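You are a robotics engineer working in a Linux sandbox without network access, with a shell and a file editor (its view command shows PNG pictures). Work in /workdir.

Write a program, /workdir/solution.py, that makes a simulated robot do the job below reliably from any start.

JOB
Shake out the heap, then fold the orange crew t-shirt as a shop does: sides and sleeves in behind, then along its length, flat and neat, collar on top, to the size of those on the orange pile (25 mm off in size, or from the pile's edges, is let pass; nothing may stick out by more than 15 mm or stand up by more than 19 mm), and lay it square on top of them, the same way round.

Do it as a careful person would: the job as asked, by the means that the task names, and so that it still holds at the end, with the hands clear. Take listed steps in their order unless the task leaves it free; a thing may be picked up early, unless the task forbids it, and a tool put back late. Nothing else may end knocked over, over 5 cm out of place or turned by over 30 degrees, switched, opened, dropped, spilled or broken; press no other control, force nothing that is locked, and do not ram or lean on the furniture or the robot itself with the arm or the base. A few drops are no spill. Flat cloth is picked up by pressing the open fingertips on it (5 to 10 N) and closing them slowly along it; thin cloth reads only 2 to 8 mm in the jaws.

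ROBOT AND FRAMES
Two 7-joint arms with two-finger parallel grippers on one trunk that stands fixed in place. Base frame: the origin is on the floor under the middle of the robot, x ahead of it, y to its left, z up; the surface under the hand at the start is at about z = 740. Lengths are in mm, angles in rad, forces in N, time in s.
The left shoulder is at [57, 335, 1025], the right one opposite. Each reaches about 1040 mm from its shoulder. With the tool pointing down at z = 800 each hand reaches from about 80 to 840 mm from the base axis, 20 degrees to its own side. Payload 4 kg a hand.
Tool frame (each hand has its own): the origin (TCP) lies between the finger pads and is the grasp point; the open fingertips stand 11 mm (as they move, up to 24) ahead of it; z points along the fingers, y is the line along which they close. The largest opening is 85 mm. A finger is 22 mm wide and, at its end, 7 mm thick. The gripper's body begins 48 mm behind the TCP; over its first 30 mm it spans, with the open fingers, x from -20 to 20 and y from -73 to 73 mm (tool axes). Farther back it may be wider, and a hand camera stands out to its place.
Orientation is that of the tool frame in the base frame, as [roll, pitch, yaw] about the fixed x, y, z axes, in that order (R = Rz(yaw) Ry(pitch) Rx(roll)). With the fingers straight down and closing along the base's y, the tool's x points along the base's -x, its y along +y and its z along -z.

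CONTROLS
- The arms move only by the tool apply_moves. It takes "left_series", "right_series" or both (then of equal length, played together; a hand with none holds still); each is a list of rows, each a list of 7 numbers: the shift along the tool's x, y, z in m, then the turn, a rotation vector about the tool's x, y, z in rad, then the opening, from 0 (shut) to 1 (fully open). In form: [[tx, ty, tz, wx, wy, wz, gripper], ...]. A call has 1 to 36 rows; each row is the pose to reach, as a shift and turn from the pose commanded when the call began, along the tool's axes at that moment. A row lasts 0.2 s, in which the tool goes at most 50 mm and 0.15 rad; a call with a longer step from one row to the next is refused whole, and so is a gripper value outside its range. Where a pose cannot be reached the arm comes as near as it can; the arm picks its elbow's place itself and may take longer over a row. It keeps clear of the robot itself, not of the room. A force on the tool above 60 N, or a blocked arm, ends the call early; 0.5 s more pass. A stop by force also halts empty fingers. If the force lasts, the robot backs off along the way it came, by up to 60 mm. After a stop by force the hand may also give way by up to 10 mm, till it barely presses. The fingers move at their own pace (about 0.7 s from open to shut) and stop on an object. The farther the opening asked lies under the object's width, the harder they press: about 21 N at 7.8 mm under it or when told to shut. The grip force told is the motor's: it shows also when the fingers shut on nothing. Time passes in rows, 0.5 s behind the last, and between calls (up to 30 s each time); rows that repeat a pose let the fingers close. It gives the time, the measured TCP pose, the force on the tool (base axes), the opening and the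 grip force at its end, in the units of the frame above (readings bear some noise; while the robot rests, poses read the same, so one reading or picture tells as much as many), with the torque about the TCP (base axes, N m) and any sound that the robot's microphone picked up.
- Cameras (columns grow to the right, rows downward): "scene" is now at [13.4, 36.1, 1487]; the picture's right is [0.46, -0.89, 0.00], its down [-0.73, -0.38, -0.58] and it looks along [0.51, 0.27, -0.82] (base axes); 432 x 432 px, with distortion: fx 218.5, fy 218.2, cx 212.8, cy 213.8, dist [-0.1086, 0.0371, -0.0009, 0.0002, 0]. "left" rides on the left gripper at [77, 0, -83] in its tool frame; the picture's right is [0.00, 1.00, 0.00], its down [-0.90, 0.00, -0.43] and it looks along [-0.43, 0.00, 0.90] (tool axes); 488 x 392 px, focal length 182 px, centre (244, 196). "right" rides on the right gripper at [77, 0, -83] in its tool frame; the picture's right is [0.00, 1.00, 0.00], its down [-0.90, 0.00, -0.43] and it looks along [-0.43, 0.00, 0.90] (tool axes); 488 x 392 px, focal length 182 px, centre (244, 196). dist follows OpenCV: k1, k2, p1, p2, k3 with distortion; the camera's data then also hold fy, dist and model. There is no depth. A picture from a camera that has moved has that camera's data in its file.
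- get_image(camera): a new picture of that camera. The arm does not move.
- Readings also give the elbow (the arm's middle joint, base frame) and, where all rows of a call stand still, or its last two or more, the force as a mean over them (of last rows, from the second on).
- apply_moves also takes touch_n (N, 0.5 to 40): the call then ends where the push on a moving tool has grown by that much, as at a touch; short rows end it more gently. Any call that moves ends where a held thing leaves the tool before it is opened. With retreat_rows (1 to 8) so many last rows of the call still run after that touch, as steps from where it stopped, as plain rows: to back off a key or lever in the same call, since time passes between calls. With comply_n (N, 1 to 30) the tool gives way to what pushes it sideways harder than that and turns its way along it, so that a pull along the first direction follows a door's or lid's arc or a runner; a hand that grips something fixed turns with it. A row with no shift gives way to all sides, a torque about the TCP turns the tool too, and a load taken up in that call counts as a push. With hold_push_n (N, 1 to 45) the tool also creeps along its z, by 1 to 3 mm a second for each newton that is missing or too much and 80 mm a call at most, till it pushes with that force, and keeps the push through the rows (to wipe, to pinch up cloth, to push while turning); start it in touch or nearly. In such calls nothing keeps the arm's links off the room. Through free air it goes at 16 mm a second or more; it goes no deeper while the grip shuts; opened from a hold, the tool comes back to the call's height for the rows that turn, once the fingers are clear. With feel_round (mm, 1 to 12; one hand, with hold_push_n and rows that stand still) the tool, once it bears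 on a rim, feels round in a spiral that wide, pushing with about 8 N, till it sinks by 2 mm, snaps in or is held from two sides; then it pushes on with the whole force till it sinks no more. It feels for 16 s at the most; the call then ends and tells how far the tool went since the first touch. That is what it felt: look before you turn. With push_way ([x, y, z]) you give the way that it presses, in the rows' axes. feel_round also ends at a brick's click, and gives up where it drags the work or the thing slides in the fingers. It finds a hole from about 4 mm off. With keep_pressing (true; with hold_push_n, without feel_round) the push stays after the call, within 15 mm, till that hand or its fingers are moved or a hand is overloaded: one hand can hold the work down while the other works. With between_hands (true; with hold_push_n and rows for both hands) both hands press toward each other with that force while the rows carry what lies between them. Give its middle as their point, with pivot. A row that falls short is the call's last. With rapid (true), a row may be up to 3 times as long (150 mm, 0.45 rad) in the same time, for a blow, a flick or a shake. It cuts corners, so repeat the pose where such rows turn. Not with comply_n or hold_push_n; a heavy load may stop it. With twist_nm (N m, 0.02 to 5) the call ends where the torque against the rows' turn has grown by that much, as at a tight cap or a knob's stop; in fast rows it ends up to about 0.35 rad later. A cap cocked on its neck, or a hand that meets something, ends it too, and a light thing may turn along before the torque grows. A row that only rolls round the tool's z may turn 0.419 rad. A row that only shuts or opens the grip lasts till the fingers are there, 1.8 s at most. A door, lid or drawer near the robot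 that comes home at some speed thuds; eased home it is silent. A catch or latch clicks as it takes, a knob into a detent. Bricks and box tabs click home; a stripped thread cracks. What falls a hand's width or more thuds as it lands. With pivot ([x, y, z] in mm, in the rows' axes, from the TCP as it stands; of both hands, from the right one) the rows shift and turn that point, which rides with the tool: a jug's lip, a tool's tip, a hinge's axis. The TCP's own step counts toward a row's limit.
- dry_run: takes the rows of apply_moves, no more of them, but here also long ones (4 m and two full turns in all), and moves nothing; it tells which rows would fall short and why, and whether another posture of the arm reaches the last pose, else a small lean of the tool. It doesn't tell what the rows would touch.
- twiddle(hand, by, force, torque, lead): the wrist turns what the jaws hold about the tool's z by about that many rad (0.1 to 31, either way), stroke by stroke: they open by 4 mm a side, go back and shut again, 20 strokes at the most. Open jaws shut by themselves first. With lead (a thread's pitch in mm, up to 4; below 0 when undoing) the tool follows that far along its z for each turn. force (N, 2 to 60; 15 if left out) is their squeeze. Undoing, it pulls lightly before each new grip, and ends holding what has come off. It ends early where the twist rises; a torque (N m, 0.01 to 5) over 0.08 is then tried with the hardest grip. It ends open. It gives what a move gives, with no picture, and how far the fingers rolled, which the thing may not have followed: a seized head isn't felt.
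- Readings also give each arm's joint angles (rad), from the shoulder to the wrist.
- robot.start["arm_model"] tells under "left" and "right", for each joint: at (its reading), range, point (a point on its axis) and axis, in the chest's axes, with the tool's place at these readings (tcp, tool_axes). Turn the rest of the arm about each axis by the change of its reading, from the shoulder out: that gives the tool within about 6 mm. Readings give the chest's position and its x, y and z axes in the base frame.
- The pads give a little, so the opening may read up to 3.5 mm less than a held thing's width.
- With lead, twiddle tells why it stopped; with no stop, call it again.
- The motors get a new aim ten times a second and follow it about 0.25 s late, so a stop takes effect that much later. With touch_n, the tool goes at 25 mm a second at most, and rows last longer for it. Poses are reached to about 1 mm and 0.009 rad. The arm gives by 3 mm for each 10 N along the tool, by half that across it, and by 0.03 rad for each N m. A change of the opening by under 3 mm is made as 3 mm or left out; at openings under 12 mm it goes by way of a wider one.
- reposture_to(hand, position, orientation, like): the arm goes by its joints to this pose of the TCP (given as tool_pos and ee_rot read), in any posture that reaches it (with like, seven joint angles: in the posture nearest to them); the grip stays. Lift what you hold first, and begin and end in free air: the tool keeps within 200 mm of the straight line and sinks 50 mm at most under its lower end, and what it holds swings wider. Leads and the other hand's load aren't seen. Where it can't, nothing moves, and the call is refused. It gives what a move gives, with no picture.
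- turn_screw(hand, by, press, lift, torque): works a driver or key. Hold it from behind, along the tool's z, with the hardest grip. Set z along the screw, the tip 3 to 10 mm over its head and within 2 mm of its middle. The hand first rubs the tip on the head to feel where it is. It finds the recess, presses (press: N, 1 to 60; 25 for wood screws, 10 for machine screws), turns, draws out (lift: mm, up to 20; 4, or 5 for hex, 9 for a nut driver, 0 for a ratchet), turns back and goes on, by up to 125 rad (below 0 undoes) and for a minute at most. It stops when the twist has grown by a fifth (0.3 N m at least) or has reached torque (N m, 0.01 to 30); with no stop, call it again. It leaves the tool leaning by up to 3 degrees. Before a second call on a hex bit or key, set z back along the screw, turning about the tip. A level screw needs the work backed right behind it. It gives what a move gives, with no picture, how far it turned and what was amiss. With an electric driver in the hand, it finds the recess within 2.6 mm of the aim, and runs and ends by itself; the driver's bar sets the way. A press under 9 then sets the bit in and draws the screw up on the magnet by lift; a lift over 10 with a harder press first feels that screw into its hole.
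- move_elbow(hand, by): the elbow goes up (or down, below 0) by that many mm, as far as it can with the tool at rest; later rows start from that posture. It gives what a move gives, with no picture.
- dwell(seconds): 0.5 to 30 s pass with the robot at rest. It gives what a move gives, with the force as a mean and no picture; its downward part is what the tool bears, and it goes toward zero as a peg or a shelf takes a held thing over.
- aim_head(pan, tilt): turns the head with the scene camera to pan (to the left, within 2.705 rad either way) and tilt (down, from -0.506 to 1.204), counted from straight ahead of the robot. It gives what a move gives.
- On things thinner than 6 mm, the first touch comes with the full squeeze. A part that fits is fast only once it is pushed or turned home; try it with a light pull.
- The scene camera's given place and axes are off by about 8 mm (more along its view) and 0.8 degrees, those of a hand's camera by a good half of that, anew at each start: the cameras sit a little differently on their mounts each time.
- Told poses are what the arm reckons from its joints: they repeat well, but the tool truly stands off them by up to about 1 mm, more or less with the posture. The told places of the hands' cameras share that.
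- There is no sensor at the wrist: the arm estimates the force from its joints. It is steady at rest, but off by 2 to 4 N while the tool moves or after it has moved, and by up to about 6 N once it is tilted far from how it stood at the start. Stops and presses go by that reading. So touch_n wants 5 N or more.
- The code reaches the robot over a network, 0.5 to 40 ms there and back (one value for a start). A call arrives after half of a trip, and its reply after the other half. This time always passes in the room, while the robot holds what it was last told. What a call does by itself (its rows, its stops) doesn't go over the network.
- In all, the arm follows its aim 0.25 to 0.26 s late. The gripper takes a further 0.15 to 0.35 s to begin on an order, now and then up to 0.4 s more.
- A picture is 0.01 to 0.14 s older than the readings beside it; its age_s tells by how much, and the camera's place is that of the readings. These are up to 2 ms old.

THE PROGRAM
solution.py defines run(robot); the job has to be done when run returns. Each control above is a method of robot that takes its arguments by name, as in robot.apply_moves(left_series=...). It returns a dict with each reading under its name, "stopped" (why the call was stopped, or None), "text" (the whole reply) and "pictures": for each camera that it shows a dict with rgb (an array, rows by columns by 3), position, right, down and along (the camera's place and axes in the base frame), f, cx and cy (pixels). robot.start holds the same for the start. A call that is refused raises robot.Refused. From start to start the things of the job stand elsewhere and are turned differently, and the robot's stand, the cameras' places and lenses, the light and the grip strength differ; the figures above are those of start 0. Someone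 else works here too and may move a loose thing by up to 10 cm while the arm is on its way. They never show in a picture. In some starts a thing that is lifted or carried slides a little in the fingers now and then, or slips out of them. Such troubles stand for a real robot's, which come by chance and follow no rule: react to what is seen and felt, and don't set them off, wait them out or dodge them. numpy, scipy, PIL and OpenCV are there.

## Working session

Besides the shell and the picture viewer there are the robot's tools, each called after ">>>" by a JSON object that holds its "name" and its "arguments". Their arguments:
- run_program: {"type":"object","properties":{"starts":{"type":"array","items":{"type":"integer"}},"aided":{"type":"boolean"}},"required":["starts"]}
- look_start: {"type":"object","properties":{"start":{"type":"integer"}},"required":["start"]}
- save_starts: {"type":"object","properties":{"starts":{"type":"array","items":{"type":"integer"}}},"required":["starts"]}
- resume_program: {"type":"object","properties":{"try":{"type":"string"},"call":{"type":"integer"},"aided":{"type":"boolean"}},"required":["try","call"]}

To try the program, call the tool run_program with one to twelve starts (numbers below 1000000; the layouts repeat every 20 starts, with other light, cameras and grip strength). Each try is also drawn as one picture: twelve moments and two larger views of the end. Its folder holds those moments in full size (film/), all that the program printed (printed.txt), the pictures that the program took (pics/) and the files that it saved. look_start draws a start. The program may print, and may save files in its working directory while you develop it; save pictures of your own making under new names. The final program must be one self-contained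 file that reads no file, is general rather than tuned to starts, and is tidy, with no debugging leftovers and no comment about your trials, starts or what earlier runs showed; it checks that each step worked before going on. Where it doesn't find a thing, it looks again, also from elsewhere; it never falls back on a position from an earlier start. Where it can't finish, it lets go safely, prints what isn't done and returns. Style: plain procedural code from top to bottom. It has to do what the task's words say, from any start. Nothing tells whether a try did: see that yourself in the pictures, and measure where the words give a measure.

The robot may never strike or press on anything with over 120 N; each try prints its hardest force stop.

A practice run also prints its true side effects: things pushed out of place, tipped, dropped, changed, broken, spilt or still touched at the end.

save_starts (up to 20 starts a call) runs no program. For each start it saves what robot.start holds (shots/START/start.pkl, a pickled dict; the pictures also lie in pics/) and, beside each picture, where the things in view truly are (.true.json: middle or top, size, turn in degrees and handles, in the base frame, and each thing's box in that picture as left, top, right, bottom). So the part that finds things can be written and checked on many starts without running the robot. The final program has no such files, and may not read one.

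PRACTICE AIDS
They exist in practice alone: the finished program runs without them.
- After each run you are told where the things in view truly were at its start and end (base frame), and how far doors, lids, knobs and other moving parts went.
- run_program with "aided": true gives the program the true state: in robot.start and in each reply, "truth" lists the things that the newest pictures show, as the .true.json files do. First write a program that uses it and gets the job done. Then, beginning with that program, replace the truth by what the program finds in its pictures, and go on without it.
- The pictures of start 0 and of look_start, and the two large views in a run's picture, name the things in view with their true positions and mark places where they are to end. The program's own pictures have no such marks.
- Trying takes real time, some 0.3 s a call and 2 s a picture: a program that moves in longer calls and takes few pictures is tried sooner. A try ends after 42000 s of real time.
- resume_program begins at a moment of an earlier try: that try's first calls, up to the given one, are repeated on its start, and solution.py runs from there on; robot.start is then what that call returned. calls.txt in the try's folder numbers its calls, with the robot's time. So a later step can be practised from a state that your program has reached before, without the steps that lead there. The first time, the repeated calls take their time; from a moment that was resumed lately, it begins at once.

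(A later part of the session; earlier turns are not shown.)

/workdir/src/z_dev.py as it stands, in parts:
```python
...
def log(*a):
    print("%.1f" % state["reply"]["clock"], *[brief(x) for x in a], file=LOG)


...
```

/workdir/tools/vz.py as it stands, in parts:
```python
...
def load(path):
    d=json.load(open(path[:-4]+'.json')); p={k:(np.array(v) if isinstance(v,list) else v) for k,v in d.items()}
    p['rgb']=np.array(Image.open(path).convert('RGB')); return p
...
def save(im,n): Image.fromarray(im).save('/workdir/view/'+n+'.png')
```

View /workdir/runs/021_start223/film.png

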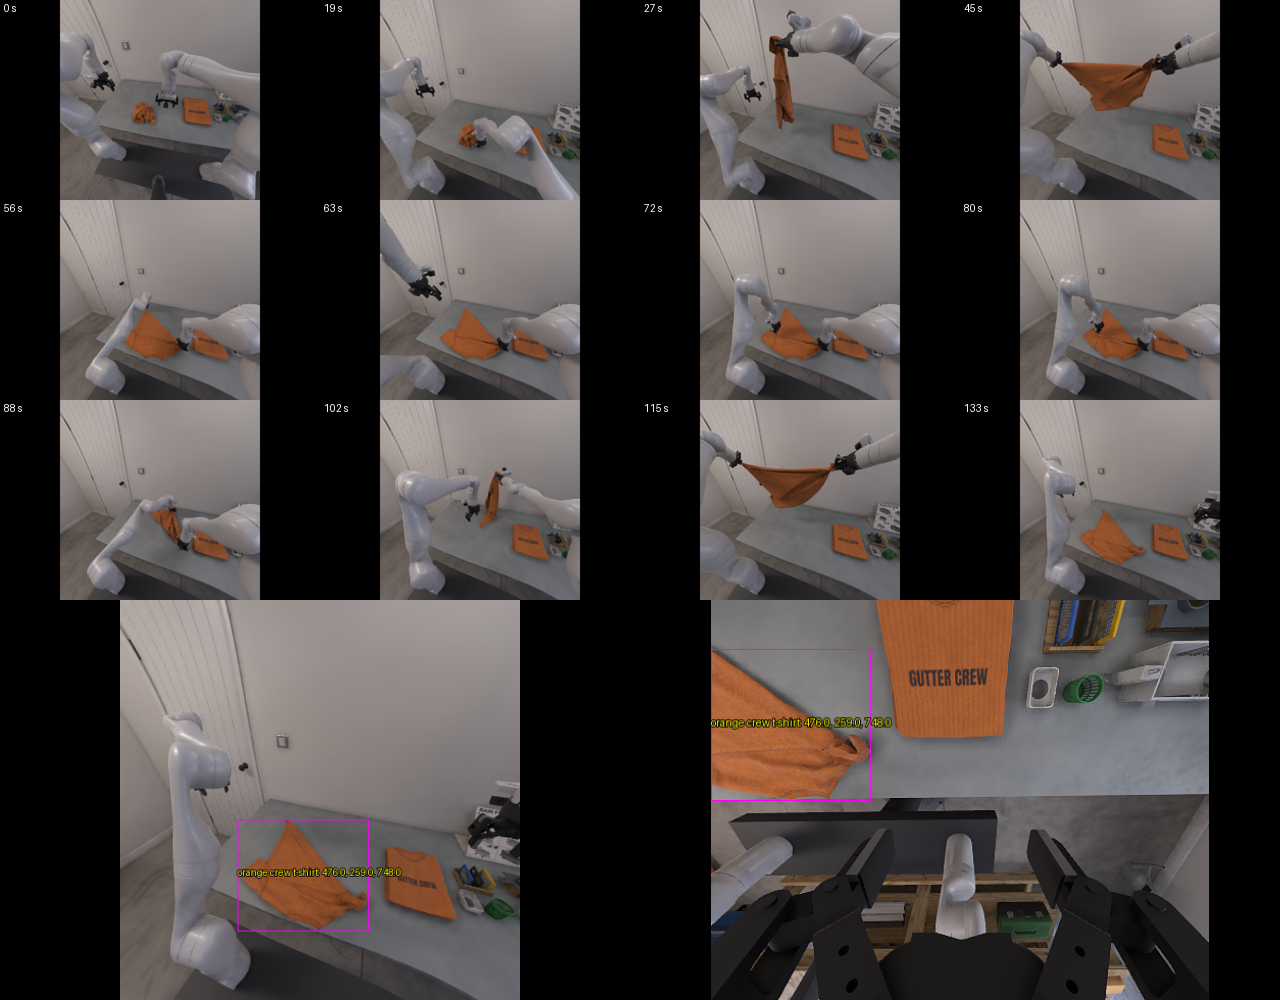

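```bash
cd /workdir && cat > /tmp/t2.py <<'EOF'
import re,glob,numpy as np
nan=np.nan
for d in sorted(glob.glob('runs/01[6-9]_start???')+glob.glob('runs/02?_start???')):
    L=open(d+'/log.txt').read().split('\n'); out=[]; on=False
    for i,l in enumerate(L):
        if ' flap ' in l: on=True; out.append('|| '+' '.join(l.split()[2:])); 
        if not on: continue
        m=re.match(r'\S+ pinch (\[\S+\]) (\d+) (\d+)$',l)
        if m: out.append('b%s e%s'%m.groups()[1:])
        m=re.match(r'\S+ pinch \{left=(\S+)\} (\d+) (\S+)$',l)
        if m: out.append('w0=%s e%s'%m.groups()[1:])
        m=re.search(r'\. press_and_shut<pinch\w* (\d+) \| l \[(\d+),(\d+),(\d+)\] F\[.*?(-?\d+)\] w(\S+)',l)
        if m and 'press_and_shut' in L[i-1] and 'press_and_shut' in L[i-2]: out.append('F%s/%s w%s'%(re.search(r', (-?\d+)\] w',L[i-2])[1],re.search(r', (-?\d+)\] w',L[i-1])[1],m[6]))
        m=re.match(r'\S+ drawn (\S+) (\S+) (\S+)',l)
        if m: a=np.array(eval(m[3])); out.append('drawn %.1f (%d)'%(np.nanmedian(a),np.isfinite(a).sum()))
        if 'swing_over<open_flap' in l: out.append('SW w'+re.search(r' w(\S+)',l)[1]+(' SLIP' if 'left the tool' in l else ''))
        m=re.match(r'\S+ follow (\S+) (\S+) (\d+)',l)
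        if m: out.append('inplace %.2f'%(float(m[2])/int(m[3]))); on=False
        if 'SETBACK' in l: out.append('SETBACK'); on=False
    print(d[5:8],d[-3:],' '.join(out))
EOF
python3 /tmp/t2.py 2>/dev/null
```

```text
016 184 || 214 479 w0=25 e0 F0/1 w3.9 SW w3.6 inplace 0.79
016 185 || 226 479 w0=25 e0 F2/-1 w0.0 w0=25 e1 F0/0 w2.4 SW w2.4 inplace 0.71
016 186 || 223 494 w0=25 e0 F0/0 w0.0 w0=25 e1 F2/2 w1.6 w0=25 e2 F0/0 w2.4 SW w2.4 SW w2.0 inplace 0.65
016 187 || 224 475 w0=25 e0 F1/1 w0.0 w0=25 e1 F0/0 w3.0 SW w3.0 inplace 0.57
016 188 || 218 491 w0=25 e0 F1/1 w2.1 SW w2.1 inplace 0.70
016 189 || 230 489 w0=25 e0 F2/2 w2.4 SW w2.4 SW w2.4 inplace 0.83
016 190 || 234 488 w0=25 e0 F1/2 w2.1 SW w2.1 SW w2.1 inplace 0.78
016 191 || 226 480 w0=25 e0 F-1/-1 w2.3 SW w2.3 inplace 0.78
016 195 || 217 491 w0=25 e0 F2/1 w0.0 w0=25 e1 F2/2 w3.8 SW w3.5 inplace 0.66
016 196 || 207 466 w0=25 e0 F0/0 w1.1 w0=25 e1 F0/0 w2.8 SW w2.8 inplace 0.61
016 197 || 207 483 w0=25 e0 F0/3 w3.6 SW w3.6 inplace 0.77
016 198 || 211 476 w0=25 e0 F1/3 w1.4 w0=25 e1 F0/5 w4.0 w0=25 e0 F-1/1 w3.2 SW w3.2 inplace 0.55
017 200 || 216 496 w0=25 e0 F1/2 w2.4 SW w2.4 inplace 0.78
017 201 || 215 491 w0=25 e0 F0/0 w2.4 SW w2.4 inplace 0.76
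017 202 || 212 487 w0=25 e0 F0/0 w1.5 w0=25 e1 F2/1 w4.5 w0=25 e0 F0/0 w5.2 SW w4.8 inplace 0.00
017 203 || 210 482 w0=25 e0 F1/1 w1.9 SW w1.9 inplace 0.74
017 204 || 241 459 w0=25 e0 F-1/-1 w0.0 w0=25 e1 F-1/1 w0.0 w0=25 e2 F-1/0 w3.2 SW w2.9 inplace 0.00
017 205 || 238 474 w0=25 e0 F1/1 w3.0 SW w3.0 inplace 0.68
017 206 || 229 497 w0=25 e0 F0/-1 w2.0 SW w2.0 SW w2.0 inplace 0.88
017 207 || 227 453 w0=25 e0 F-1/-2 w2.2 SW w2.2 inplace 0.56
017 208 || 214 493 w0=25 e0 F1/2 w2.1 SW w2.1 inplace 0.68
017 209 || 225 480 w0=25 e0 F0/1 w4.4 w0=25 e-1 F1/0 w6.4 w0=25 e-2 F1/1 w4.0 SW w4.0 inplace 0.59
017 210 || 237 485 w0=25 e0 F1/1 w0.0 w0=25 e1 F1/2 w3.5 SW w3.5 SW w3.5 inplace 0.59
017 211 || 233 485 w0=25 e0 F0/1 w2.4 SW w2.4 SW w2.4 inplace 0.79
018 212 || 225 475 b0 e0 F-1/0 w0.8 b0 e1 F0/-2 w2.9 SW w2.4 inplace 0.59
018 213 || 233 488 b0 e0 F1/1 w2.4 SW w2.0 SW w2.0 inplace 0.72
018 214 || 239 482 b0 e0 F2/1 w0.0 b0 e1 F2/2 w3.5 SW w3.5 inplace 0.57
018 215 || 213 498 b0 e0 F1/-1 w2.0 SW w2.0 inplace 0.61
018 216 || 207 476 b0 e0 F0/0 w2.9 SW w2.9 inplace 0.63
018 217 || 217 494 b0 e0 F1/0 w1.6 b24 e1 F0/0 w3.6 SW w3.6 inplace 0.57
018 218 || 214 485 b0 e0 F2/2 w1.5 b24 e1 F2/2 w2.1 SW w2.1 inplace 0.49
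018 219 || 211 487 b0 e0 F0/0 w0.0 b0 e1 F-1/2 w4.4 b24 e0 F-1/1 w4.4 b48 e0 F0/0 w4.4 b0 e0 F-1/-1 w4.4 b24 e0 F-1/1 w4.1 SETBACK
018 222 || 210 483 b0 e0 F-2/0 w3.5 SW w0.0 SLIP SETBACK
018 225 || 223 486 b0 e0 F0/1 w1.9 SW w1.9 inplace 0.79
018 226 || 231 484 b0 e0 F-1/0 w2.9 SW w2.9 inplace 0.44
018 227 || 223 486 b0 e0 F-1/0 w2.3 SW w2.1 inplace 0.82
019 228 || 202 480 b0 e0 F2/0 w0.0 b0 e1 F-1/1 w2.8 drawn 0.5 (15) SW w2.8 inplace 0.79
019 229 || 210 507 b0 e0 F2/1 w0.0 b0 e1 F2/4 w2.9 drawn 0.2 (6) SW w2.9 inplace 0.69
019 230 || 235 489 b0 e0 F2/2 w2.4 drawn 0.4 (15) SW w2.7 inplace 0.54
019 231 || 232 470 b0 e0 F-1/-1 w2.0 drawn 0.1 (14) SW w1.6 inplace 0.67
019 232 || 223 494 b0 e0 F0/1 w0.0 b0 e1 F1/1 w2.4 drawn 0.1 (6) SW w2.4 inplace 0.55
019 233 || 212 485 b0 e0 F1/2 w2.8 drawn -0.5 (8) SW w2.8 inplace 0.67
019 234 || 228 477 b0 e0 F0/-1 w0.0 b0 e1 F1/1 w2.4 drawn -0.1 (14) SW w2.4 inplace 0.47
019 235 || 203 466 b0 e0 F2/1 w0.0 b0 e1 F0/3 w3.5 drawn 0.5 (19) SW w3.5 inplace 0.62
019 236 || 212 487 b0 e0 F0/2 w2.8 drawn 0.2 (19) SW w2.4 inplace 0.63
019 237 || 215 491 b0 e0 F1/0 w0.0 b0 e1 F0/1 w2.9 drawn 0.6 (19) SW w2.9 inplace 0.83
019 238 || 216 484 b0 e0 F-1/0 w1.7 b24 e1 F0/1 w3.6 drawn 0.2 (19) SW w3.6 inplace 0.24 || 240 489 b0 e0 F1/-1 w0.0 b0 e1 F1/-1 w1.7 b24 e2 F2/3 w6.3 drawn 41.0 (2) b48 e0 F4/5 w4.0 drawn nan (0) SW w4.0 inplace 0.00
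019 239 || 202 454 b0 e0 F1/3 w2.3 drawn 0.0 (18) SW w1.9 inplace 0.82
020 240 || 213 479 b0 e0 F1/0 w2.4 drawn 0.0 (19) SW w2.4 inplace 0.75
020 241 || 210 481 b0 e0 F1/1 w1.9 drawn 0.0 (20) SW w1.9 inplace 0.76
020 242 || 209 460 b0 e0 F2/2 w3.2 drawn 0.0 (19) SW w2.9 inplace 0.82
020 243 || 211 492 b0 e0 F-1/-1 w0.0 b0 e1 F0/0 w3.6 drawn 0.0 (19) SW w3.3 inplace 0.42
020 244 || 210 486 b0 e0 F2/3 w2.0 drawn 0.3 (20) SW w2.0 inplace 0.74
020 245 || 235 495 b0 e0 F1/1 w2.6 drawn 0.1 (18) SW w1.9 inplace 0.81
020 246 || 234 464 b0 e0 F1/0 w0.0 b0 e1 F0/1 w2.9 drawn 0.2 (9) SW w2.9 inplace 0.65
020 247 || 222 472 b0 e0 F1/2 w1.6 b24 e1 F2/2 w2.4 drawn 0.4 (9) SW w2.4 inplace 0.54
020 248 || 210 485 b0 e0 F2/1 w2.0 drawn -0.2 (20) SW w0.8 SLIP SETBACK
020 249 || 229 460 b0 e0 F1/2 w5.5 drawn 0.3 (17) SW w5.2 inplace 0.91
020 250 || 232 484 b0 e0 F2/1 w0.0 b0 e1 F1/3 w3.6 drawn -0.1 (13) SW w3.6 inplace 0.53
020 251 || 234 484 b0 e0 F0/0 w2.6 drawn 0.3 (10) SW w2.6 inplace 0.71
021 223 || 209 481 b0 e0 F1/0 w1.5 b24 e1 F-1/2 w3.6 drawn 23.5 (18) b48 e0 F2/2 w3.9 drawn 6.0 (15) SW w3.9 inplace 0.00
021 252 || 232 484 b0 e0 F2/2 w0.0 b0 e1 F4/2 w3.6 drawn 0.5 (11) SW w3.2 inplace 0.58
021 253 || 237 471 b0 e0 F-2/-1 w2.6 drawn 0.0 (14) SW w2.6 inplace 0.74
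021 254 || 226 474 b0 e0 F1/1 w2.4 drawn 0.3 (10) SW w2.4 inplace 0.79
021 255 || 204 468 b0 e0 F0/1 w0.0 b0 e1 F0/1 w2.6 drawn 0.3 (19) SW w2.6 inplace 0.49
021 256 || 202 466 b0 e0 F-1/-1 w0.0 b0 e1 F0/-1 w2.9 drawn 0.3 (19) SW w2.9 inplace 0.77
021 257 || 209 482 b0 e0 F1/2 w2.3 drawn 0.2 (19) SW w2.3 inplace 0.89
021 258 || 210 475 b0 e0 F2/0 w0.0 b0 e1 F1/1 w2.4 drawn 0.0 (19) SW w2.4 inplace 0.58
021 259 || 223 473 b0 e0 F2/1 w2.0 drawn 0.3 (18) SW w2.0 inplace 0.66
021 265 || 206 498 b0 e0 F0/-2 w1.7 b24 e1 F-2/-1 w4.3 drawn 0.5 (6) SW w4.0 inplace 0.59
021 266 || 229 480 b0 e0 F-2/-2 w1.6 b24 e1 F0/-1 w3.1 drawn 1.0 (12) SW w3.1 inplace 0.69
021 267 || 229 489 b0 e0 F1/0 w1.7 b24 e1 F0/0 w2.9 drawn 0.5 (9) SW w2.9 inplace 0.58
```

```bash
cd /workdir && cat > /tmp/t3.py <<'EOF'
import re,glob,numpy as np
for d in sorted(glob.glob('runs/01[3-9]_start???')+glob.glob('runs/02?_start???')):
    try: L=open(d+'/log.txt').read().split('\n')
    except: continue
    k=0; last=None; row=[]
    many=sum(' depth ' in l for l in L)>1
    if not many and d[5:8]<'020': continue
    for i,l in enumerate(L):
        m=re.search(r'own_corners=(\[\[.*?\]\]).*neck=(\[.*?\])',l)
        if m: last=np.array(eval(m[1])+[eval(m[2])])
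        if last is None: continue
        if ' hang ' in l: row=['hang %s %s'%tuple(l.split()[2:4]),'len %d'%(1545-last[:4,2].min()),'hem2 %s sl %s neck %s'%tuple(str((last[j]-[450,255,1545]).astype(int).tolist()).replace(' ','') for j in (1,3,4))]
        if ' trail ' in l: row+=['trail %s'%l.split()[2],'hem2 %s sl %s'%tuple(str((last[j]-last[0])[:2].astype(int).tolist()).replace(' ','') for j in (1,3))]
        if ' depth ' in l: row+=['depth %s'%l.split()[2],'hem2 %s sl %s neck %s'%tuple(str((last[j]-[522,0,1430]).astype(int).tolist()).replace(' ','') for j in (1,3,4))]
        if ' FIT ' in l and row:
            k+=1; print(d[-3:],'A' if int(d[-3:])%20 in (5,6,7,9,10,11,12,13,14) else 'B',k,' '.join(row),re.search(r'score=(\d+)',l)[1],re.search(r'area=(\d+)',l)[1]); row=[]
EOF
python3 /tmp/t3.py
```

```text
157 B 1 hang right 625 len 718 hem2 [11,-21,-487] sl [-6,-27,-603] neck [-26,81,-257] trail 331 hem2 [96,-195] sl [-10,-172] depth 450 hem2 [9,373,-309] sl [13,410,-449] neck [11,84,-259] 1194 211
157 B 2 hang right 705 len 738 hem2 [102,36,-505] sl [15,76,-624] neck [-63,87,-260] trail 281 hem2 [321,-160] sl [157,-32] depth 406 hem2 [31,389,-313] sl [47,431,-439] neck [52,94,-263] 994 172
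165 A 1 hang right 740 len 764 hem2 [-2,-10,-548] sl [21,-1,-661] neck [98,9,-311] trail 371 hem2 [231,-132] sl [159,-115] depth 450 hem2 [-5,395,-335] sl [24,427,-464] neck [-2,92,-297] 1134 194
165 A 2 hang right 740 len 776 hem2 [0,-7,-554] sl [32,-53,-668] neck [58,72,-319] trail 368 hem2 [258,-152] sl [161,-178] depth 482 hem2 [-32,391,-351] sl [15,429,-470] neck [7,90,-304] 1072 175
167 A 1 hang right 740 len 759 hem2 [-12,62,-541] sl [1,-8,-658] neck [107,-15,-307] trail 333 hem2 [213,-37] sl [157,-73] depth 446 hem2 [-9,394,-338] sl [11,449,-450] neck [-5,106,-294] 1353 202
167 A 2 hang right 740 len 769 hem2 [-39,-15,-549] sl [54,-22,-667] neck [84,80,-311] trail 329 hem2 [205,-191] sl [131,-109] depth 454 hem2 [-7,398,-335] sl [23,458,-447] neck [0,112,-296] 1278 202
169 A 1 hang right 740 len 757 hem2 [55,14,-539] sl [49,19,-651] neck [46,-66,-302] trail 339 hem2 [278,-93] sl [192,-45] depth 430 hem2 [-26,391,-337] sl [14,436,-453] neck [-8,98,-290] 1334 202
169 A 2 hang right 740 len 763 hem2 [-69,35,-538] sl [55,-43,-657] neck [71,73,-309] trail 332 hem2 [175,-156] sl [140,-155] depth 466 hem2 [-40,400,-328] sl [15,437,-460] neck [3,97,-293] 1169 197
170 A 1 hang right 740 len 780 hem2 [-15,59,-554] sl [45,74,-693] neck [112,25,-358] trail 343 hem2 [252,-76] sl [166,-6] depth 426 hem2 [14,421,-329] sl [41,496,-461] neck [42,139,-347] 1181 181
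170 A 2 hang right 740 len 796 hem2 [-54,-29,-559] sl [79,44,-708] neck [-50,20,-381] trail 327 hem2 [253,-168] sl [132,10] depth 446 hem2 [-1,424,-329] sl [41,497,-467] neck [25,144,-349] 1089 206
222 B 1 hang right 589 len 698 hem2 [17,-25,-467] sl [1,-37,-586] neck [-40,77,-244] trail 328 hem2 [72,-203] sl [-27,-180] depth 414 hem2 [14,367,-289] sl [16,401,-436] neck [12,76,-247] 1106 206
222 B 2 hang right 697 len 726 hem2 [86,10,-495] sl [-21,99,-610] neck [-17,-27,-262] trail 277 hem2 [361,-170] sl [181,69] depth 394 hem2 [30,380,-306] sl [45,431,-427] neck [88,96,-252] 648 173
238 B 1 hang right 641 len 713 hem2 [24,-15,-487] sl [16,-25,-607] neck [-48,73,-263] trail 347 hem2 [178,-168] sl [65,-166] depth 438 hem2 [-8,367,-316] sl [25,408,-451] neck [21,82,-264] 1125 203
238 B 2 hang right 633 len 729 hem2 [48,14,-497] sl [-3,109,-620] neck [-47,-9,-269] trail 311 hem2 [255,-56] sl [40,52] depth 442 hem2 [33,385,-309] sl [4,438,-428] neck [22,99,-260] 1237 202
240 B 1 hang right 629 len 693 hem2 [26,-19,-467] sl [15,-32,-588] neck [-49,57,-241] trail 346 hem2 [202,-174] sl [87,-182] depth 414 hem2 [20,376,-283] sl [18,414,-427] neck [22,85,-244] 1244 198
241 B 1 hang right 661 len 707 hem2 [35,-20,-479] sl [16,-27,-599] neck [-33,74,-253] trail 328 hem2 [209,-148] sl [94,-159] depth 426 hem2 [-3,375,-295] sl [21,416,-438] neck [15,90,-247] 1306 207
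242 B 1 hang right 593 len 706 hem2 [9,-21,-476] sl [-3,-29,-592] neck [-59,58,-243] trail 330 hem2 [74,-175] sl [-28,-155] depth 430 hem2 [18,380,-280] sl [16,402,-438] neck [24,77,-246] 1257 204
243 B 1 hang right 625 len 706 hem2 [34,-19,-474] sl [31,-27,-593] neck [-33,46,-248] trail 338 hem2 [142,-199] sl [40,-185] depth 430 hem2 [9,372,-302] sl [26,415,-437] neck [18,88,-245] 1223 202
244 B 1 hang right 605 len 687 hem2 [39,-6,-457] sl [28,-32,-575] neck [-52,47,-228] trail 317 hem2 [119,-194] sl [15,-188] depth 418 hem2 [5,362,-287] sl [30,396,-432] neck [29,71,-236] 1183 201
245 A 1 hang right 740 len 756 hem2 [19,42,-543] sl [63,-10,-656] neck [-39,-46,-307] trail 348 hem2 [232,-110] sl [179,-124] depth 458 hem2 [-15,386,-344] sl [18,437,-460] neck [7,96,-296] 1214 191
246 A 1 hang right 740 len 764 hem2 [27,36,-550] sl [49,34,-661] neck [26,-63,-313] trail 357 hem2 [254,-88] sl [182,-50] depth 482 hem2 [10,409,-328] sl [12,447,-455] neck [-9,109,-295] 1164 189
247 A 1 hang right 740 len 773 hem2 [-31,47,-554] sl [66,24,-665] neck [4,-57,-321] trail 337 hem2 [235,-96] sl [204,-24] depth 426 hem2 [-17,422,-331] sl [24,468,-449] neck [0,128,-301] 1352 212
248 B 1 hang right 601 len 708 hem2 [21,-18,-478] sl [12,-32,-598] neck [-46,53,-252] trail 329 hem2 [75,-202] sl [-32,-182] depth 430 hem2 [2,375,-297] sl [18,414,-441] neck [16,86,-256] 1250 200
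248 B 2 hang right 673 len 727 hem2 [86,58,-496] sl [-19,86,-615] neck [-45,-20,-260] trail 275 hem2 [289,-104] sl [96,42] depth 374 hem2 [12,408,-278] sl [38,464,-389] neck [53,114,-243] 872 153
249 A 1 hang right 740 len 757 hem2 [-32,16,-545] sl [4,6,-658] neck [104,-11,-309] trail 333 hem2 [197,-119] sl [126,-125] depth 486 hem2 [-2,405,-328] sl [17,434,-465] neck [-1,98,-295] 1087 205
250 A 1 hang right 740 len 767 hem2 [-13,23,-550] sl [18,26,-665] neck [106,-25,-314] trail 362 hem2 [233,-118] sl [152,-95] depth 434 hem2 [-15,398,-339] sl [26,440,-462] neck [8,101,-301] 1064 196
251 A 1 hang right 740 len 767 hem2 [29,38,-550] sl [76,40,-658] neck [12,-54,-314] trail 345 hem2 [304,-47] sl [209,-47] depth 478 hem2 [9,405,-339] sl [4,444,-458] neck [-12,108,-297] 1060 201
223 B 1 hang right 645 len 695 hem2 [24,-12,-467] sl [30,-33,-585] neck [-44,34,-239] trail 324 hem2 [164,-211] sl [53,-215] depth 454 hem2 [13,363,-298] sl [23,400,-445] neck [25,75,-251] 1248 210
223 B 2 hang right 725 len 728 hem2 [101,70,-489] sl [12,70,-601] neck [-57,63,-241] trail 240 hem2 [338,-100] sl [265,-2] depth 386 hem2 [30,372,-310] sl [54,419,-428] neck [85,89,-249] 864 183
252 A 1 hang right 740 len 754 hem2 [8,50,-538] sl [62,28,-652] neck [30,-64,-305] trail 338 hem2 [246,-72] sl [209,-53] depth 422 hem2 [-13,397,-322] sl [19,449,-439] neck [-6,107,-287] 1354 199
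253 A 1 hang right 740 len 756 hem2 [-38,19,-542] sl [60,23,-650] neck [36,-65,-299] trail 343 hem2 [214,-89] sl [200,-56] depth 446 hem2 [-11,387,-335] sl [22,424,-458] neck [6,88,-293] 1261 194
254 A 1 hang right 740 len 762 hem2 [3,25,-550] sl [57,30,-660] neck [12,-60,-313] trail 350 hem2 [239,-127] sl [178,-63] depth 430 hem2 [5,412,-323] sl [6,457,-444] neck [-10,116,-293] 1363 205
255 B 1 hang right 641 len 691 hem2 [36,11,-466] sl [50,-21,-582] neck [-50,-12,-237] trail 334 hem2 [185,-183] sl [75,-192] depth 438 hem2 [27,370,-285] sl [23,407,-432] neck [13,80,-242] 1174 207
256 B 1 hang right 633 len 714 hem2 [32,-6,-485] sl [32,-17,-605] neck [-47,-9,-255] trail 348 hem2 [120,-206] sl [11,-184] depth 446 hem2 [10,382,-299] sl [22,411,-450] neck [16,82,-259] 1163 210
257 B 1 hang right 665 len 701 hem2 [41,-4,-473] sl [40,-21,-594] neck [-42,-4,-244] trail 318 hem2 [200,-150] sl [86,-150] depth 454 hem2 [24,377,-283] sl [13,420,-423] neck [22,87,-245] 1253 203
258 B 1 hang right 597 len 695 hem2 [22,-22,-465] sl [3,-33,-579] neck [-46,84,-237] trail 338 hem2 [97,-222] sl [2,-197] depth 434 hem2 [12,361,-296] sl [19,398,-432] neck [9,73,-240] 1227 200
259 B 1 hang right 705 len 708 hem2 [37,5,-486] sl [74,-12,-599] neck [-52,16,-259] trail 294 hem2 [235,-149] sl [181,-148] depth 414 hem2 [17,377,-303] sl [40,419,-436] neck [15,89,-255] 1076 193
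265 A 1 hang right 740 len 790 hem2 [32,53,-563] sl [24,91,-700] neck [100,-23,-362] trail 351 hem2 [291,-71] sl [175,14] depth 438 hem2 [4,422,-338] sl [40,500,-466] neck [33,147,-340] 1082 206
266 A 1 hang right 740 len 763 hem2 [-23,28,-545] sl [62,34,-656] neck [13,-60,-310] trail 339 hem2 [234,-128] sl [195,-79] depth 474 hem2 [-5,408,-330] sl [4,447,-451] neck [-11,109,-292] 1134 195
267 A 1 hang right 740 len 772 hem2 [53,41,-552] sl [66,38,-663] neck [16,-59,-316] trail 354 hem2 [308,-55] sl [216,-25] depth 470 hem2 [12,407,-340] sl [21,453,-461] neck [0,113,-303] 1218 198
```

```bash
cd /workdir && cat > /tmp/t4.py <<'EOF'
import re,glob,numpy as np
R=[]
for d in sorted(glob.glob('runs/01[5789]_start???')+glob.glob('runs/02?_start???')):
    L=open(d+'/log.txt').read()
    if ' END ' not in L: continue
    B=re.findall(r'centre=\[([-\d.]+),([-\d.]+),769\] size=\[286,372,20\] yaw=([-\d.]+)',L)
    if not B: continue
    b=np.array(B[-1],float); a=np.radians(b[2]+90); Rm=np.array([[np.cos(a),-np.sin(a)],[np.sin(a),np.cos(a)]]); U=lambda p:(np.array(p,float)[...,:2]-b[:2])@Rm
    v=np.array(re.findall(r' pile \{origin=\[(.*?),(.*?)\] angle=(\S+) size=\[(.*?),(.*?)\]',L)[-1],float)
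    l=[x for x in L.split('\n') if 'pic right' in x][-1]
    c=U(eval(re.search(r'centre=(\[.*?\])',l)[1])); C=U(eval(re.search(r' corners=(\[\[.*?\]\])',l)[1])); nk=U(eval(re.search(r'neck=(\[.*?\])',l)[1]))
    pk=np.array(re.findall(r' packet \[(\S+),(\S+)\] \[(\S+),(\S+)\] \{left=(\S+) right=(\S+)\} (\S+)',L)[-1],float)
    h=[x for x in L.split('\n') if '. lay_on_pile<' in x][-1]; H=U([eval(s) for s in re.findall(r'\| [lr] (\[.*?\])',h)])
    E=re.search(r' END (\S+) (\[.*\])',L); ov=eval(E[2])
    e=U(v[:2]); near=np.sort(C[:,0])[:2].mean(); ex=v[0]-b[0]
    R.append([int(d[5:8]),ex,e[0],e[1],v[3],pk[6],H[:,0].mean(),near,nk[0],c[0],ov[0],ov[2],b[0],c[1]])
    print(d[5:8],d[-3:],'ex %3.0f e %3.0f %3.0f da %5.2f pileL %3.0f Lt %3.0f hands %4.0f near %4.0f (%3.0f) neck %4.0f c %4.0f %3.0f ov %s x %d'%(ex,*e,v[2]-a,v[3],pk[6],H[:,0].mean(),near,near-H[:,0].mean(),nk[0],*c,np.round(ov).astype(int).tolist(),b[0]))
R=np.array(R); np.save('/tmp/R.npy',R)
print('e mean',R[:,1:4].mean(0),'sd',R[:,1:4].std(0))
S=R[R[:,0]>=19]; Lt=S[:,5]*353/S[:,4]
def reg(y,X,names):
    A=np.c_[np.ones(len(y)),X]; k=np.linalg.lstsq(A,y,rcond=None)[0]; print(names,np.round(k,2),'res sd %.1f of %.1f'%(np.std(y-A@k),np.std(y)))
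reg(S[:,7]-S[:,6],np.c_[S[:,1]],'near-hands ~ ex')
reg(S[:,7]-S[:,6],np.c_[S[:,1],S[:,12]-600,Lt-345],'near-hands ~ ex, x, Lt')
reg(S[:,8]-S[:,6]-Lt,np.c_[S[:,1]],'neck-hands-Lt ~ ex')
reg(S[:,8]-S[:,6]-Lt,np.c_[S[:,1],S[:,12]-600,Lt-345],'neck-hands-Lt ~ ex,x,Lt')
reg(S[:,8]-S[:,7]-Lt,np.c_[S[:,1],S[:,12]-600,Lt-345],'neck-near-Lt ~ ex,x,Lt')
EOF
python3 /tmp/t4.py
```

```text
Traceback (most recent call last):
  File "/tmp/t4.py", line 12, in <module>
    pk=np.array(re.findall(r' packet \[(\S+),(\S+)\] \[(\S+),(\S+)\] \{left=(\S+) right=(\S+)\} (\S+)',L)[-1],float)
                ~~~~~~~~~~~~~~~~~~~~~~~~~~~~~~~~~~~~~~~~~~~~~~~~~~~~~~~~~~~~~~~~~~~~~~~~~~~~~~~~~~~~~~~~~^^^^
IndexError: list index out of range
```

```bash
cd /workdir && sed -i "s/01\[5789\]/01[789]/" /tmp/t4.py && sed -i "s/^    pk=np.array(re.findall(\(.*\),L)\[-1\],float)/    pk=re.findall(\1,L)\n    if not pk: continue\n    pk=np.array(pk[-1],float)/" /tmp/t4.py && python3 /tmp/t4.py
```

```text
019 228 ex  -3 e  -3   2 da  0.01 pileL 348 Lt 336 hands -151 near -157 ( -6) neck  175 c   -0   4 ov [-4, 11, 21, 15] x 684
019 229 ex   1 e   1  -1 da -0.01 pileL 345 Lt 329 hands -139 near -162 (-23) neck  196 c    5   3 ov [1, 10, 33, 25] x 619
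019 230 ex  -6 e  -7   4 da -0.02 pileL 347 Lt 338 hands -189 near -175 ( 15) neck  169 c  -24   5 ov [17, 0, 8, 7] x 545
019 231 ex   2 e   2   3 da -0.01 pileL 349 Lt 340 hands -194 near -156 ( 37) neck  194 c   12   6 ov [-5, 26, 28, 31] x 624
019 232 ex   5 e   4   7 da  0.00 pileL 353 Lt 344 hands -372 near -154 (217) neck  186 c    3   8 ov [0, 5, 30, 29] x 746
019 233 ex  -3 e  -3   2 da -0.01 pileL 350 Lt 350 hands -156 near -178 (-22) neck  170 c  -18   8 ov [24, 12, 18, 26] x 677
019 234 ex   8 e   7   6 da -0.01 pileL 351 Lt 331 hands -193 near -143 ( 50) neck  182 c    0   5 ov [-5, 2, 23, 26] x 570
019 235 ex  -3 e  -3  -4 da -0.01 pileL 361 Lt 341 hands  -88 near -180 (-92) neck  155 c  -19   8 ov [11, 13, -3, 38] x 530
019 236 ex  -8 e  -9   2 da -0.02 pileL 345 Lt 323 hands -208 near -168 ( 39) neck  151 c  -21   5 ov [8, 0, -4, 6] x 555
019 237 ex  -4 e  -4  -1 da  0.00 pileL 343 Lt 318 hands  -22 near -162 (-140) neck  173 c   -6   1 ov [-1, 11, 15, 24] x 576
019 239 ex -10 e -10   5 da -0.01 pileL 343 Lt 325 hands -107 near -168 (-61) neck  180 c   25  59 ov [36, -1, 55, 87] x 599
020 240 ex  -7 e  -7  10 da -0.01 pileL 348 Lt 331 hands -144 near -181 (-37) neck  146 c  -25  -0 ov [16, 16, -3, 18] x 588
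020 241 ex   1 e   2   3 da -0.02 pileL 357 Lt 360 hands  -98 near -163 (-65) neck  188 c   -2   5 ov [-1, 20, 22, 21] x 668
020 242 ex  -1 e  -2  -4 da -0.00 pileL 353 Lt 345 hands  -58 near -172 (-114) neck  168 c  -14   4 ov [11, 0, 13, 17] x 656
020 243 ex  -1 e  -1  -4 da  0.00 pileL 351 Lt 349 hands -168 near -172 ( -4) neck  169 c  -13   2 ov [8, 14, 18, 13] x 614
020 244 ex  -4 e  -4   0 da  0.00 pileL 344 Lt 326 hands  -95 near -170 (-75) neck  158 c  -13   4 ov [5, 11, 3, 20] x 578
020 245 ex  -9 e  -9   2 da -0.02 pileL 344 Lt 338 hands -192 near -182 ( 10) neck  168 c  -27   6 ov [17, 4, 15, 9] x 616
020 247 ex   4 e   4  -4 da -0.02 pileL 361 Lt 377 hands  -83 near -178 (-95) neck  198 c   -7  -4 ov [6, 19, 29, 18] x 574
020 249 ex  -6 e  -6  -3 da -0.00 pileL 352 Lt 341 hands -137 near -182 (-44) neck  173 c  -15  -4 ov [17, 17, 15, 4] x 619
020 250 ex   0 e  -3  12 da -0.01 pileL 352 Lt 346 hands -190 near -184 (  7) neck  151 c  -24  11 ov [19, -1, 2, 19] x 545
020 251 ex  -1 e  -1   4 da -0.01 pileL 357 Lt 360 hands -194 near -181 ( 12) neck  186 c  -15   8 ov [17, 4, 30, 26] x 624
021 253 ex  -4 e  -4   2 da -0.00 pileL 357 Lt 360 hands -155 near -189 (-33) neck  167 c  -26   4 ov [21, 13, 14, 23] x 677
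021 254 ex  -7 e  -8   3 da  0.00 pileL 355 Lt 357 hands -193 near -201 ( -8) neck  151 c  -44   1 ov [29, 9, -5, 5] x 570
021 255 ex  -3 e  -3  -0 da -0.00 pileL 353 Lt 338 hands  -86 near -188 (-103) neck  165 c  -28   4 ov [20, 7, 6, 16] x 530
021 256 ex   3 e   1   7 da -0.01 pileL 351 Lt 335 hands -209 near -172 ( 37) neck  161 c  -17   7 ov [10, 4, 6, 10] x 555
021 258 ex  -5 e  -4   8 da -0.02 pileL 353 Lt 354 hands  -40 near -191 (-150) neck  163 c  -30   5 ov [26, 4, 6, 13] x 549
021 259 ex -12 e -12   1 da  0.00 pileL 352 Lt 345 hands -106 near -202 (-96) neck  148 c  -44  -2 ov [31, 24, -6, 8] x 599
021 265 ex  -2 e  -2   1 da -0.01 pileL 353 Lt 350 hands -189 near -187 (  1) neck  164 c  -30   1 ov [27, 11, 5, 19] x 616
021 267 ex  -3 e  -3  -1 da -0.01 pileL 352 Lt 341 hands  -84 near -180 (-95) neck  161 c  -26   9 ov [18, 9, 2, 19] x 574
e mean [-2.68965517 -2.96561175  2.14490106] sd [4.5265763  4.33572175 4.05299308]
near-hands ~ ex [-12.69   6.05] res sd 66.7 of 72.2
near-hands ~ ex, x, Lt [-17.75   5.19   0.56  -1.5 ] res sd 60.6 of 72.2
neck-hands-Lt ~ ex [-12.76   5.87] res sd 65.3 of 70.5
neck-hands-Lt ~ ex,x,Lt [-17.72   5.03   0.55  -1.48] res sd 59.2 of 70.5
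neck-near-Lt ~ ex,x,Lt [ 0.02 -0.16 -0.01  0.01] res sd 8.4 of 8.4
```

```bash
cd /workdir && grep -h "far, near" runs/019_start228/solution.py runs/020_start240/solution.py runs/021_start253/solution.py; python3 - <<'EOF'
import numpy as np
R=np.load('/tmp/R.npy'); R=R[np.abs(R[:,13])<30]
k={19:29,20:21,21:14}
import re
for b in (19,20,21):
    s=open({19:'runs/019_start228',20:'runs/020_start240',21:'runs/021_start253'}[b]+'/solution.py').read()
    k[b]=float(re.search(r'far, near = .*-length / 2 \+ (\d+)',s)[1])
hands=R[:,2]-R[:,5]/2+np.array([k[int(b)] for b in R[:,0]])
Lt=R[:,5]*353/R[:,4]; ex=R[:,1]
def reg(y,X,names):
    A=np.c_[np.ones(len(y)),X]; c=np.linalg.lstsq(A,y,rcond=None)[0]; print(names,np.round(c,2),'res sd %.1f of %.1f'%(np.std(y-A@c),np.std(y)))
reg(R[:,7]-hands,ex,'near-hands ~ ex')
reg(R[:,7]-hands,np.c_[ex,R[:,12]-600,R[:,4]-353],'near-hands ~ ex,x,pileL')
reg(R[:,8]-hands-Lt,ex,'neck-hands-Lt ~ ex')
reg(R[:,8]-hands-Lt,np.c_[ex,R[:,12]-600,Lt-345],'neck-hands-Lt ~ ex,x,Lt')
reg(R[:,9]-hands-Lt/2,np.c_[ex,R[:,12]-600,Lt-345],'c-hands-Lt/2 ~ ex,x,Lt')
for b in (19,20,21):
    m=R[:,0]==b; print(b,'near-hands %.1f  neck-hands-Lt %.1f  neck-near-Lt %.1f  ex %.1f Lt %.1f'%((R[m,7]-hands[m]).mean(),(R[m,8]-hands[m]-Lt[m]).mean(),(R[m,8]-R[m,7]-Lt[m]).mean(),ex[m].mean(),Lt[m].mean()))
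EOF
sed -n 1,30p tools/truth.py; grep -o 'centre=[^}]*size=\[286[^}]*}' runs/021_start253/log.txt | tail -2
```

```text
    far, near = length / 2 + 18, -length / 2 + 28
    far, near = length / 2 + 18, -length / 2 + 21
    far, near = length / 2 + 18, -length / 2 + 14
near-hands ~ ex [-20.37   0.96] res sd 5.1 of 6.6
near-hands ~ ex,x,pileL [-2.082e+01  8.300e-01  5.000e-02  1.000e-02] res sd 4.4 of 6.6
neck-hands-Lt ~ ex [-20.46   0.94] res sd 8.4 of 9.3
neck-hands-Lt ~ ex,x,Lt [-20.72   0.84   0.03   0.18] res sd 8.0 of 9.3
c-hands-Lt/2 ~ ex,x,Lt [-34.19   0.95   0.05  -0.07] res sd 5.2 of 7.4
19 near-hands -22.7  neck-hands-Lt -22.6  neck-near-Lt 0.1  ex -1.1 Lt 338.6
20 near-hands -21.0  neck-hands-Lt -22.5  neck-near-Lt -1.4  ex -2.4 Lt 348.3
21 near-hands -24.8  neck-hands-Lt -23.3  neck-near-Lt 1.5  ex -4.1 Lt 347.2
"""truth.py DIRS: true end state in the frame of the pile's top shirt (aided runs)"""
import sys,re,numpy as np
for d in sys.argv[1:]:
    L=open(d+'/log.txt').read().split('\n')
    T=[l for l in L if 'top_z=' in l and 'size=[286' in l and 'corners' in l]
    E=[l for l in L if ' END ' in l]
    if not T or not E: print(d[-3:],'no end'); continue
    l=T[-1]
    g=lambda k:np.array(eval(re.search(r'[{ ]'+k+r'=(\[\[.*?\]\]|\[.*?\]|[-\d.]+)',l).group(1)),float)
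    b=np.array(re.search(r'centre=\[([-\d.]+),([-\d.]+),[-\d.]+\] size=\[286,372,20\] yaw=([-\d.]+)',l).groups(),float)
    a=np.radians(b[2]+90); R=np.array([[np.cos(a),-np.sin(a)],[np.sin(a),np.cos(a)]])
    f=lambda p:((p[...,:2]-b[:2])@R).round().astype(int).tolist()
    P=[x for x in L if ' packet ' in x]
    tops=[int(x) for x in re.findall(r'[{ ]top_z=(\d+)','\n'.join(T))]
    print(d[-3:],'L',P[-1].split()[-1] if P else '', 'top',list(dict.fromkeys(tops[-8:])),'c',f(g('centre')),'neck',f(g('neck')),'corners',f(g('corners')),'own',f(g('own_corners')),E[-1].split(' ',1)[1])
centre=[677,-324,769] size=[286,372,20] yaw=-83 tilt=0 foot_top_z=[760,779]}
centre=[692,-311,749] size=[286,372,20] yaw=-86 tilt=0 foot_top_z=[736,762]}
```

View /workdir/runs/021_start259/film.png

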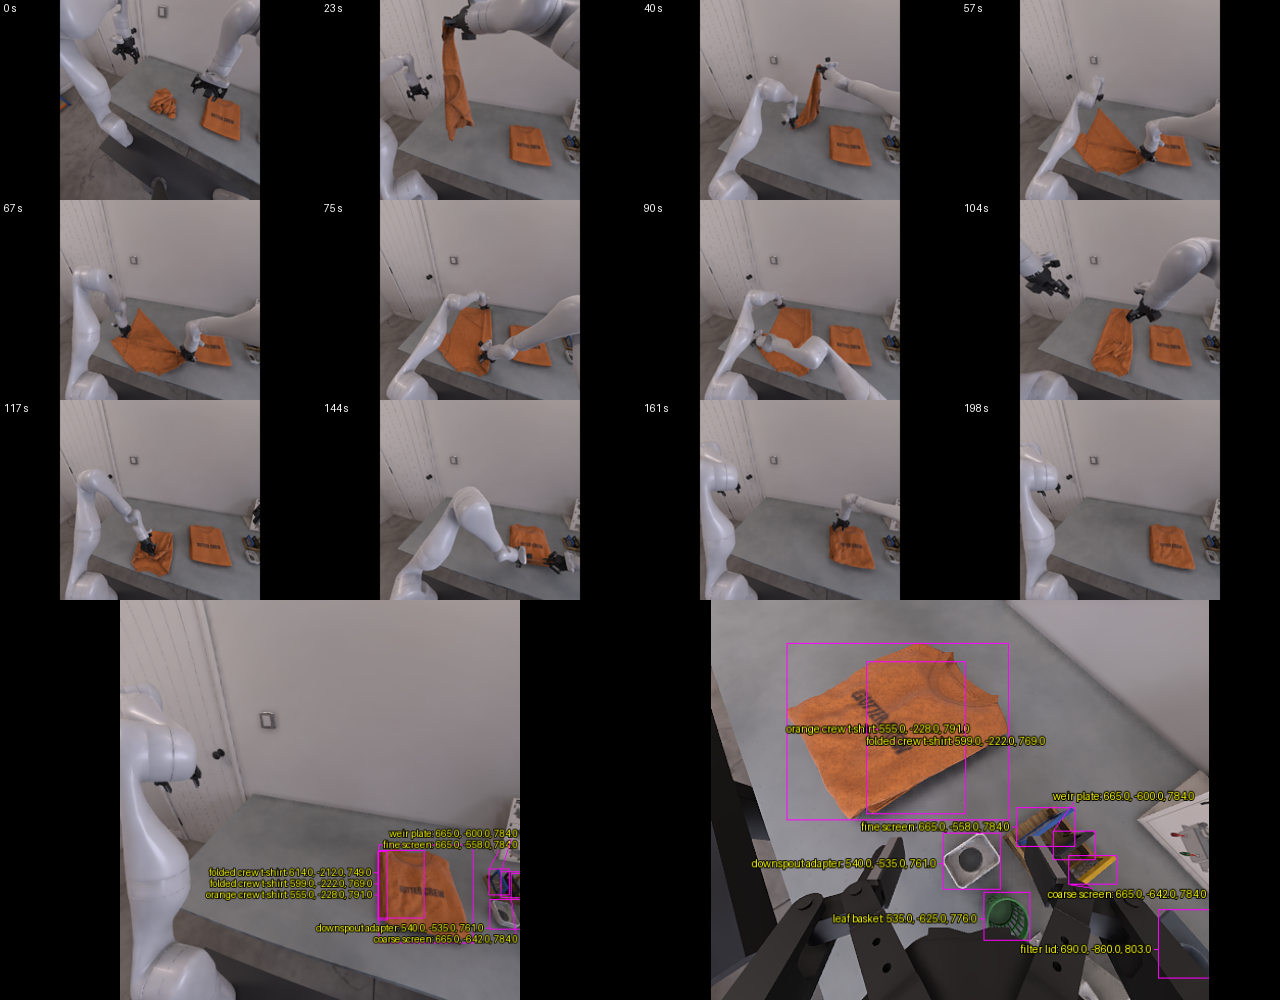

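```bash
cd /workdir && for d in runs/020_start??? runs/021_start???; do echo -n "${d: -12} "; awk '/ packet /{f=1} f' $d/log.txt | awk '/pic right/{match($0,/top_z=[0-9]+/); t=substr($0,RSTART+6,3)} / heights /{printf "%s(med %s", t, substr($3,6,3)} / bumps /{split($3,a,/[],]/); printf " b%s) ", a[3]} END{print ""}'; done; grep -h "lay_on_pile<lift" runs/0[12][0189]_start???/log.txt | grep -E "\| r \[3[0-9][0-9]," | sed -E 's/.*\| r //' | sort | cut -c1-110 | head -20; grep -h "let_go<lay_on" runs/0[12][0189]_start???/log.txt | sed -E 's/.*\| r //' | sort | cut -c1-110 | head -12
```

```text
020_start240 821(med 803 b12) 815(med 799 b10) 814(med 799 b8) 
020_start241 824(med 809 b14) 822(med 807 b8) 822(med 805 b8) 
020_start242 822(med 810 b13) 818(med 807 b6.00) 813(med 807 b5.61) 
020_start243 825(med 808 b13) 818(med 807 b10) 815(med 806 b9) 814(med 803 b10) 
020_start244 825(med 795 b18) 819(med 789 b12) 815(med 791 b10) 815(med 788 b11) 
020_start245 828(med 793 b18) 825(med 790 b13) 820(med 789 b12) 818(med 790 b13) 
020_start246 
020_start247 826(med 817 b14) 820(med 817 b8.00) 815(med 815 b6.01) 
020_start248 
020_start249 823(med 802 b15) 818(med 798 b9) 814(med 803 b8.00) 
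020_start250 817(med 803 b14) 815(med 802 b9) 811(med 802 b9) 811(med 800 b9) 
020_start251 826(med 812 b15) 820(med 809 b10) 817(med 808 b7.35) 
021_start223 
021_start252 
021_start253 826(med 805 b16) 815(med 803 b10) 812(med 804 b9) 812(med 802 b9) 
021_start254 823(med 807 b16) 814(med 807 b10) 813(med 808 b11) 814(med 810 b11) 
021_start255 819(med 809 b7.63) 817(med 805 b4.09) 817(med 803 b6.00) 
021_start256 825(med 801 b22) 821(med 799 b16) 819(med 797 b14) 816(med 801 b12) 
021_start257 
021_start258 822(med 807 b16) 819(med 805 b12) 815(med 805 b12) 814(med 806 b11) 
021_start259 827(med 807 b18) 821(med 803 b16) 815(med 801 b12) 811(med 803 b12) 
021_start265 824(med 809 b14) 819(med 806 b13) 813(med 805 b10) 813(med 804 b9) 
021_start266 
021_start267 821(med 808 b13) 817(med 803 b12) 815(med 804 b9) 
[340,-225,821] F[1, 2, 2] w7.1 lag4 q[-1.1, 1.5, -1.7, 2.5, 1.6, 1.0, -0.2]  t9463
[370,-280,823] F[3, -1, 0] w7.3 lag2 q[-1.2, 1.7, -1.8, 2.2, 1.2, 1.3, 0.4]  t9672
[375,-304,821] F[6, -2, 4] w7.0 lag1 q[-1.3, 1.6, -1.8, 2.2, 1.2, 1.2, 0.6]  t6796
[378,-217,822] F[1, 1, 3] w7.2 lag1 q[-1.0, 1.5, -1.7, 2.4, 1.5, 1.0, -0.1]  t6283
[380,-304,821] F[4, -1, 4] w7.0 lag1 q[-1.3, 1.6, -1.8, 2.2, 1.2, 1.2, 0.6]  t7494
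[387,-223,823] F[2, 0, -1] w6.8 lag4 q[-1.1, 1.5, -1.6, 2.4, 1.5, 0.9, -0.1]  t6913
[388,-309,822] F[2, 1, 2] w6.8 lag2 q[-1.3, 1.7, -1.9, 2.2, 1.3, 1.3, 0.7]  t9873
[390,-231,822] F[-1, 0, 1] w7.2 lag3 q[-1.1, 1.6, -1.7, 2.3, 1.4, 1.1, 0.1]  t8204
[396,-286,822] F[-1, 1, 0] w7.1 lag2 q[-1.2, 1.4, -1.5, 2.3, 1.2, 0.8, 0.4]  t8316
[399,-286,823] F[1, 2, 2] w5.5 lag4 q[-1.2, 1.6, -1.8, 2.3, 1.3, 1.2, 0.3]  t9287
[322,-278,921] F[1, -1, -3] w30.0 lag2 q[-1.2, 1.5, -2.1, 2.3, 0.9, 1.3, 0.4]  t9745
[328,-222,844] F[-1, 1, -2] w30.4 lag85 q[-1.1, 1.1, -1.5, 2.5, 1.4, 0.5, -0.1]  t9597
[331,-302,919] F[0, -2, -1] w30.1 lag2 q[-1.3, 1.4, -2.0, 2.3, 0.9, 1.2, 0.5]  t7692
[332,-205,921] F[0, 2, 0] w29.9 lag2 q[-1.1, 1.2, -1.9, 2.4, 1.1, 0.9, -0.1]  t6500
[336,-224,822] F[1, 1, -1] w30.4 lag109 q[-1.1, 1.3, -1.6, 2.5, 1.6, 0.7, -0.2]  t9564
[340,-210,922] F[0, 2, -1] w29.7 lag3 q[-1.1, 1.2, -1.9, 2.4, 1.1, 0.9, -0.1]  t7080
[341,-314,920] F[0, 0, -1] w30.0 lag1 q[-1.3, 1.5, -2.1, 2.2, 1.0, 1.3, 0.7]  t10011
[344,-223,921] F[-1, 0, -1] w30.5 lag3 q[-1.1, 1.4, -2.0, 2.3, 1.1, 1.1, 0.0]  t8438
[350,-274,921] F[-1, 0, 0] w30.0 lag2 q[-1.3, 1.2, -1.9, 2.3, 0.9, 0.9, 0.4]  t8435
[350,-275,921] F[-2, 2, -2] w29.7 lag2 q[-1.2, 1.4, -2.0, 2.3, 1.0, 1.2, 0.2]  t9471
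[360,-392,918] F[1, -1, -1] w30.4 lag2 q[-1.7, 1.7, -2.1, 2.3, 1.1, 1.2, 1.1]  t7366
[366,-388,916] F[-1, 1, -2] w30.5 lag2 q[-1.6, 1.7, -2.1, 2.3, 1.1, 1.2, 1.1]  t9199
```

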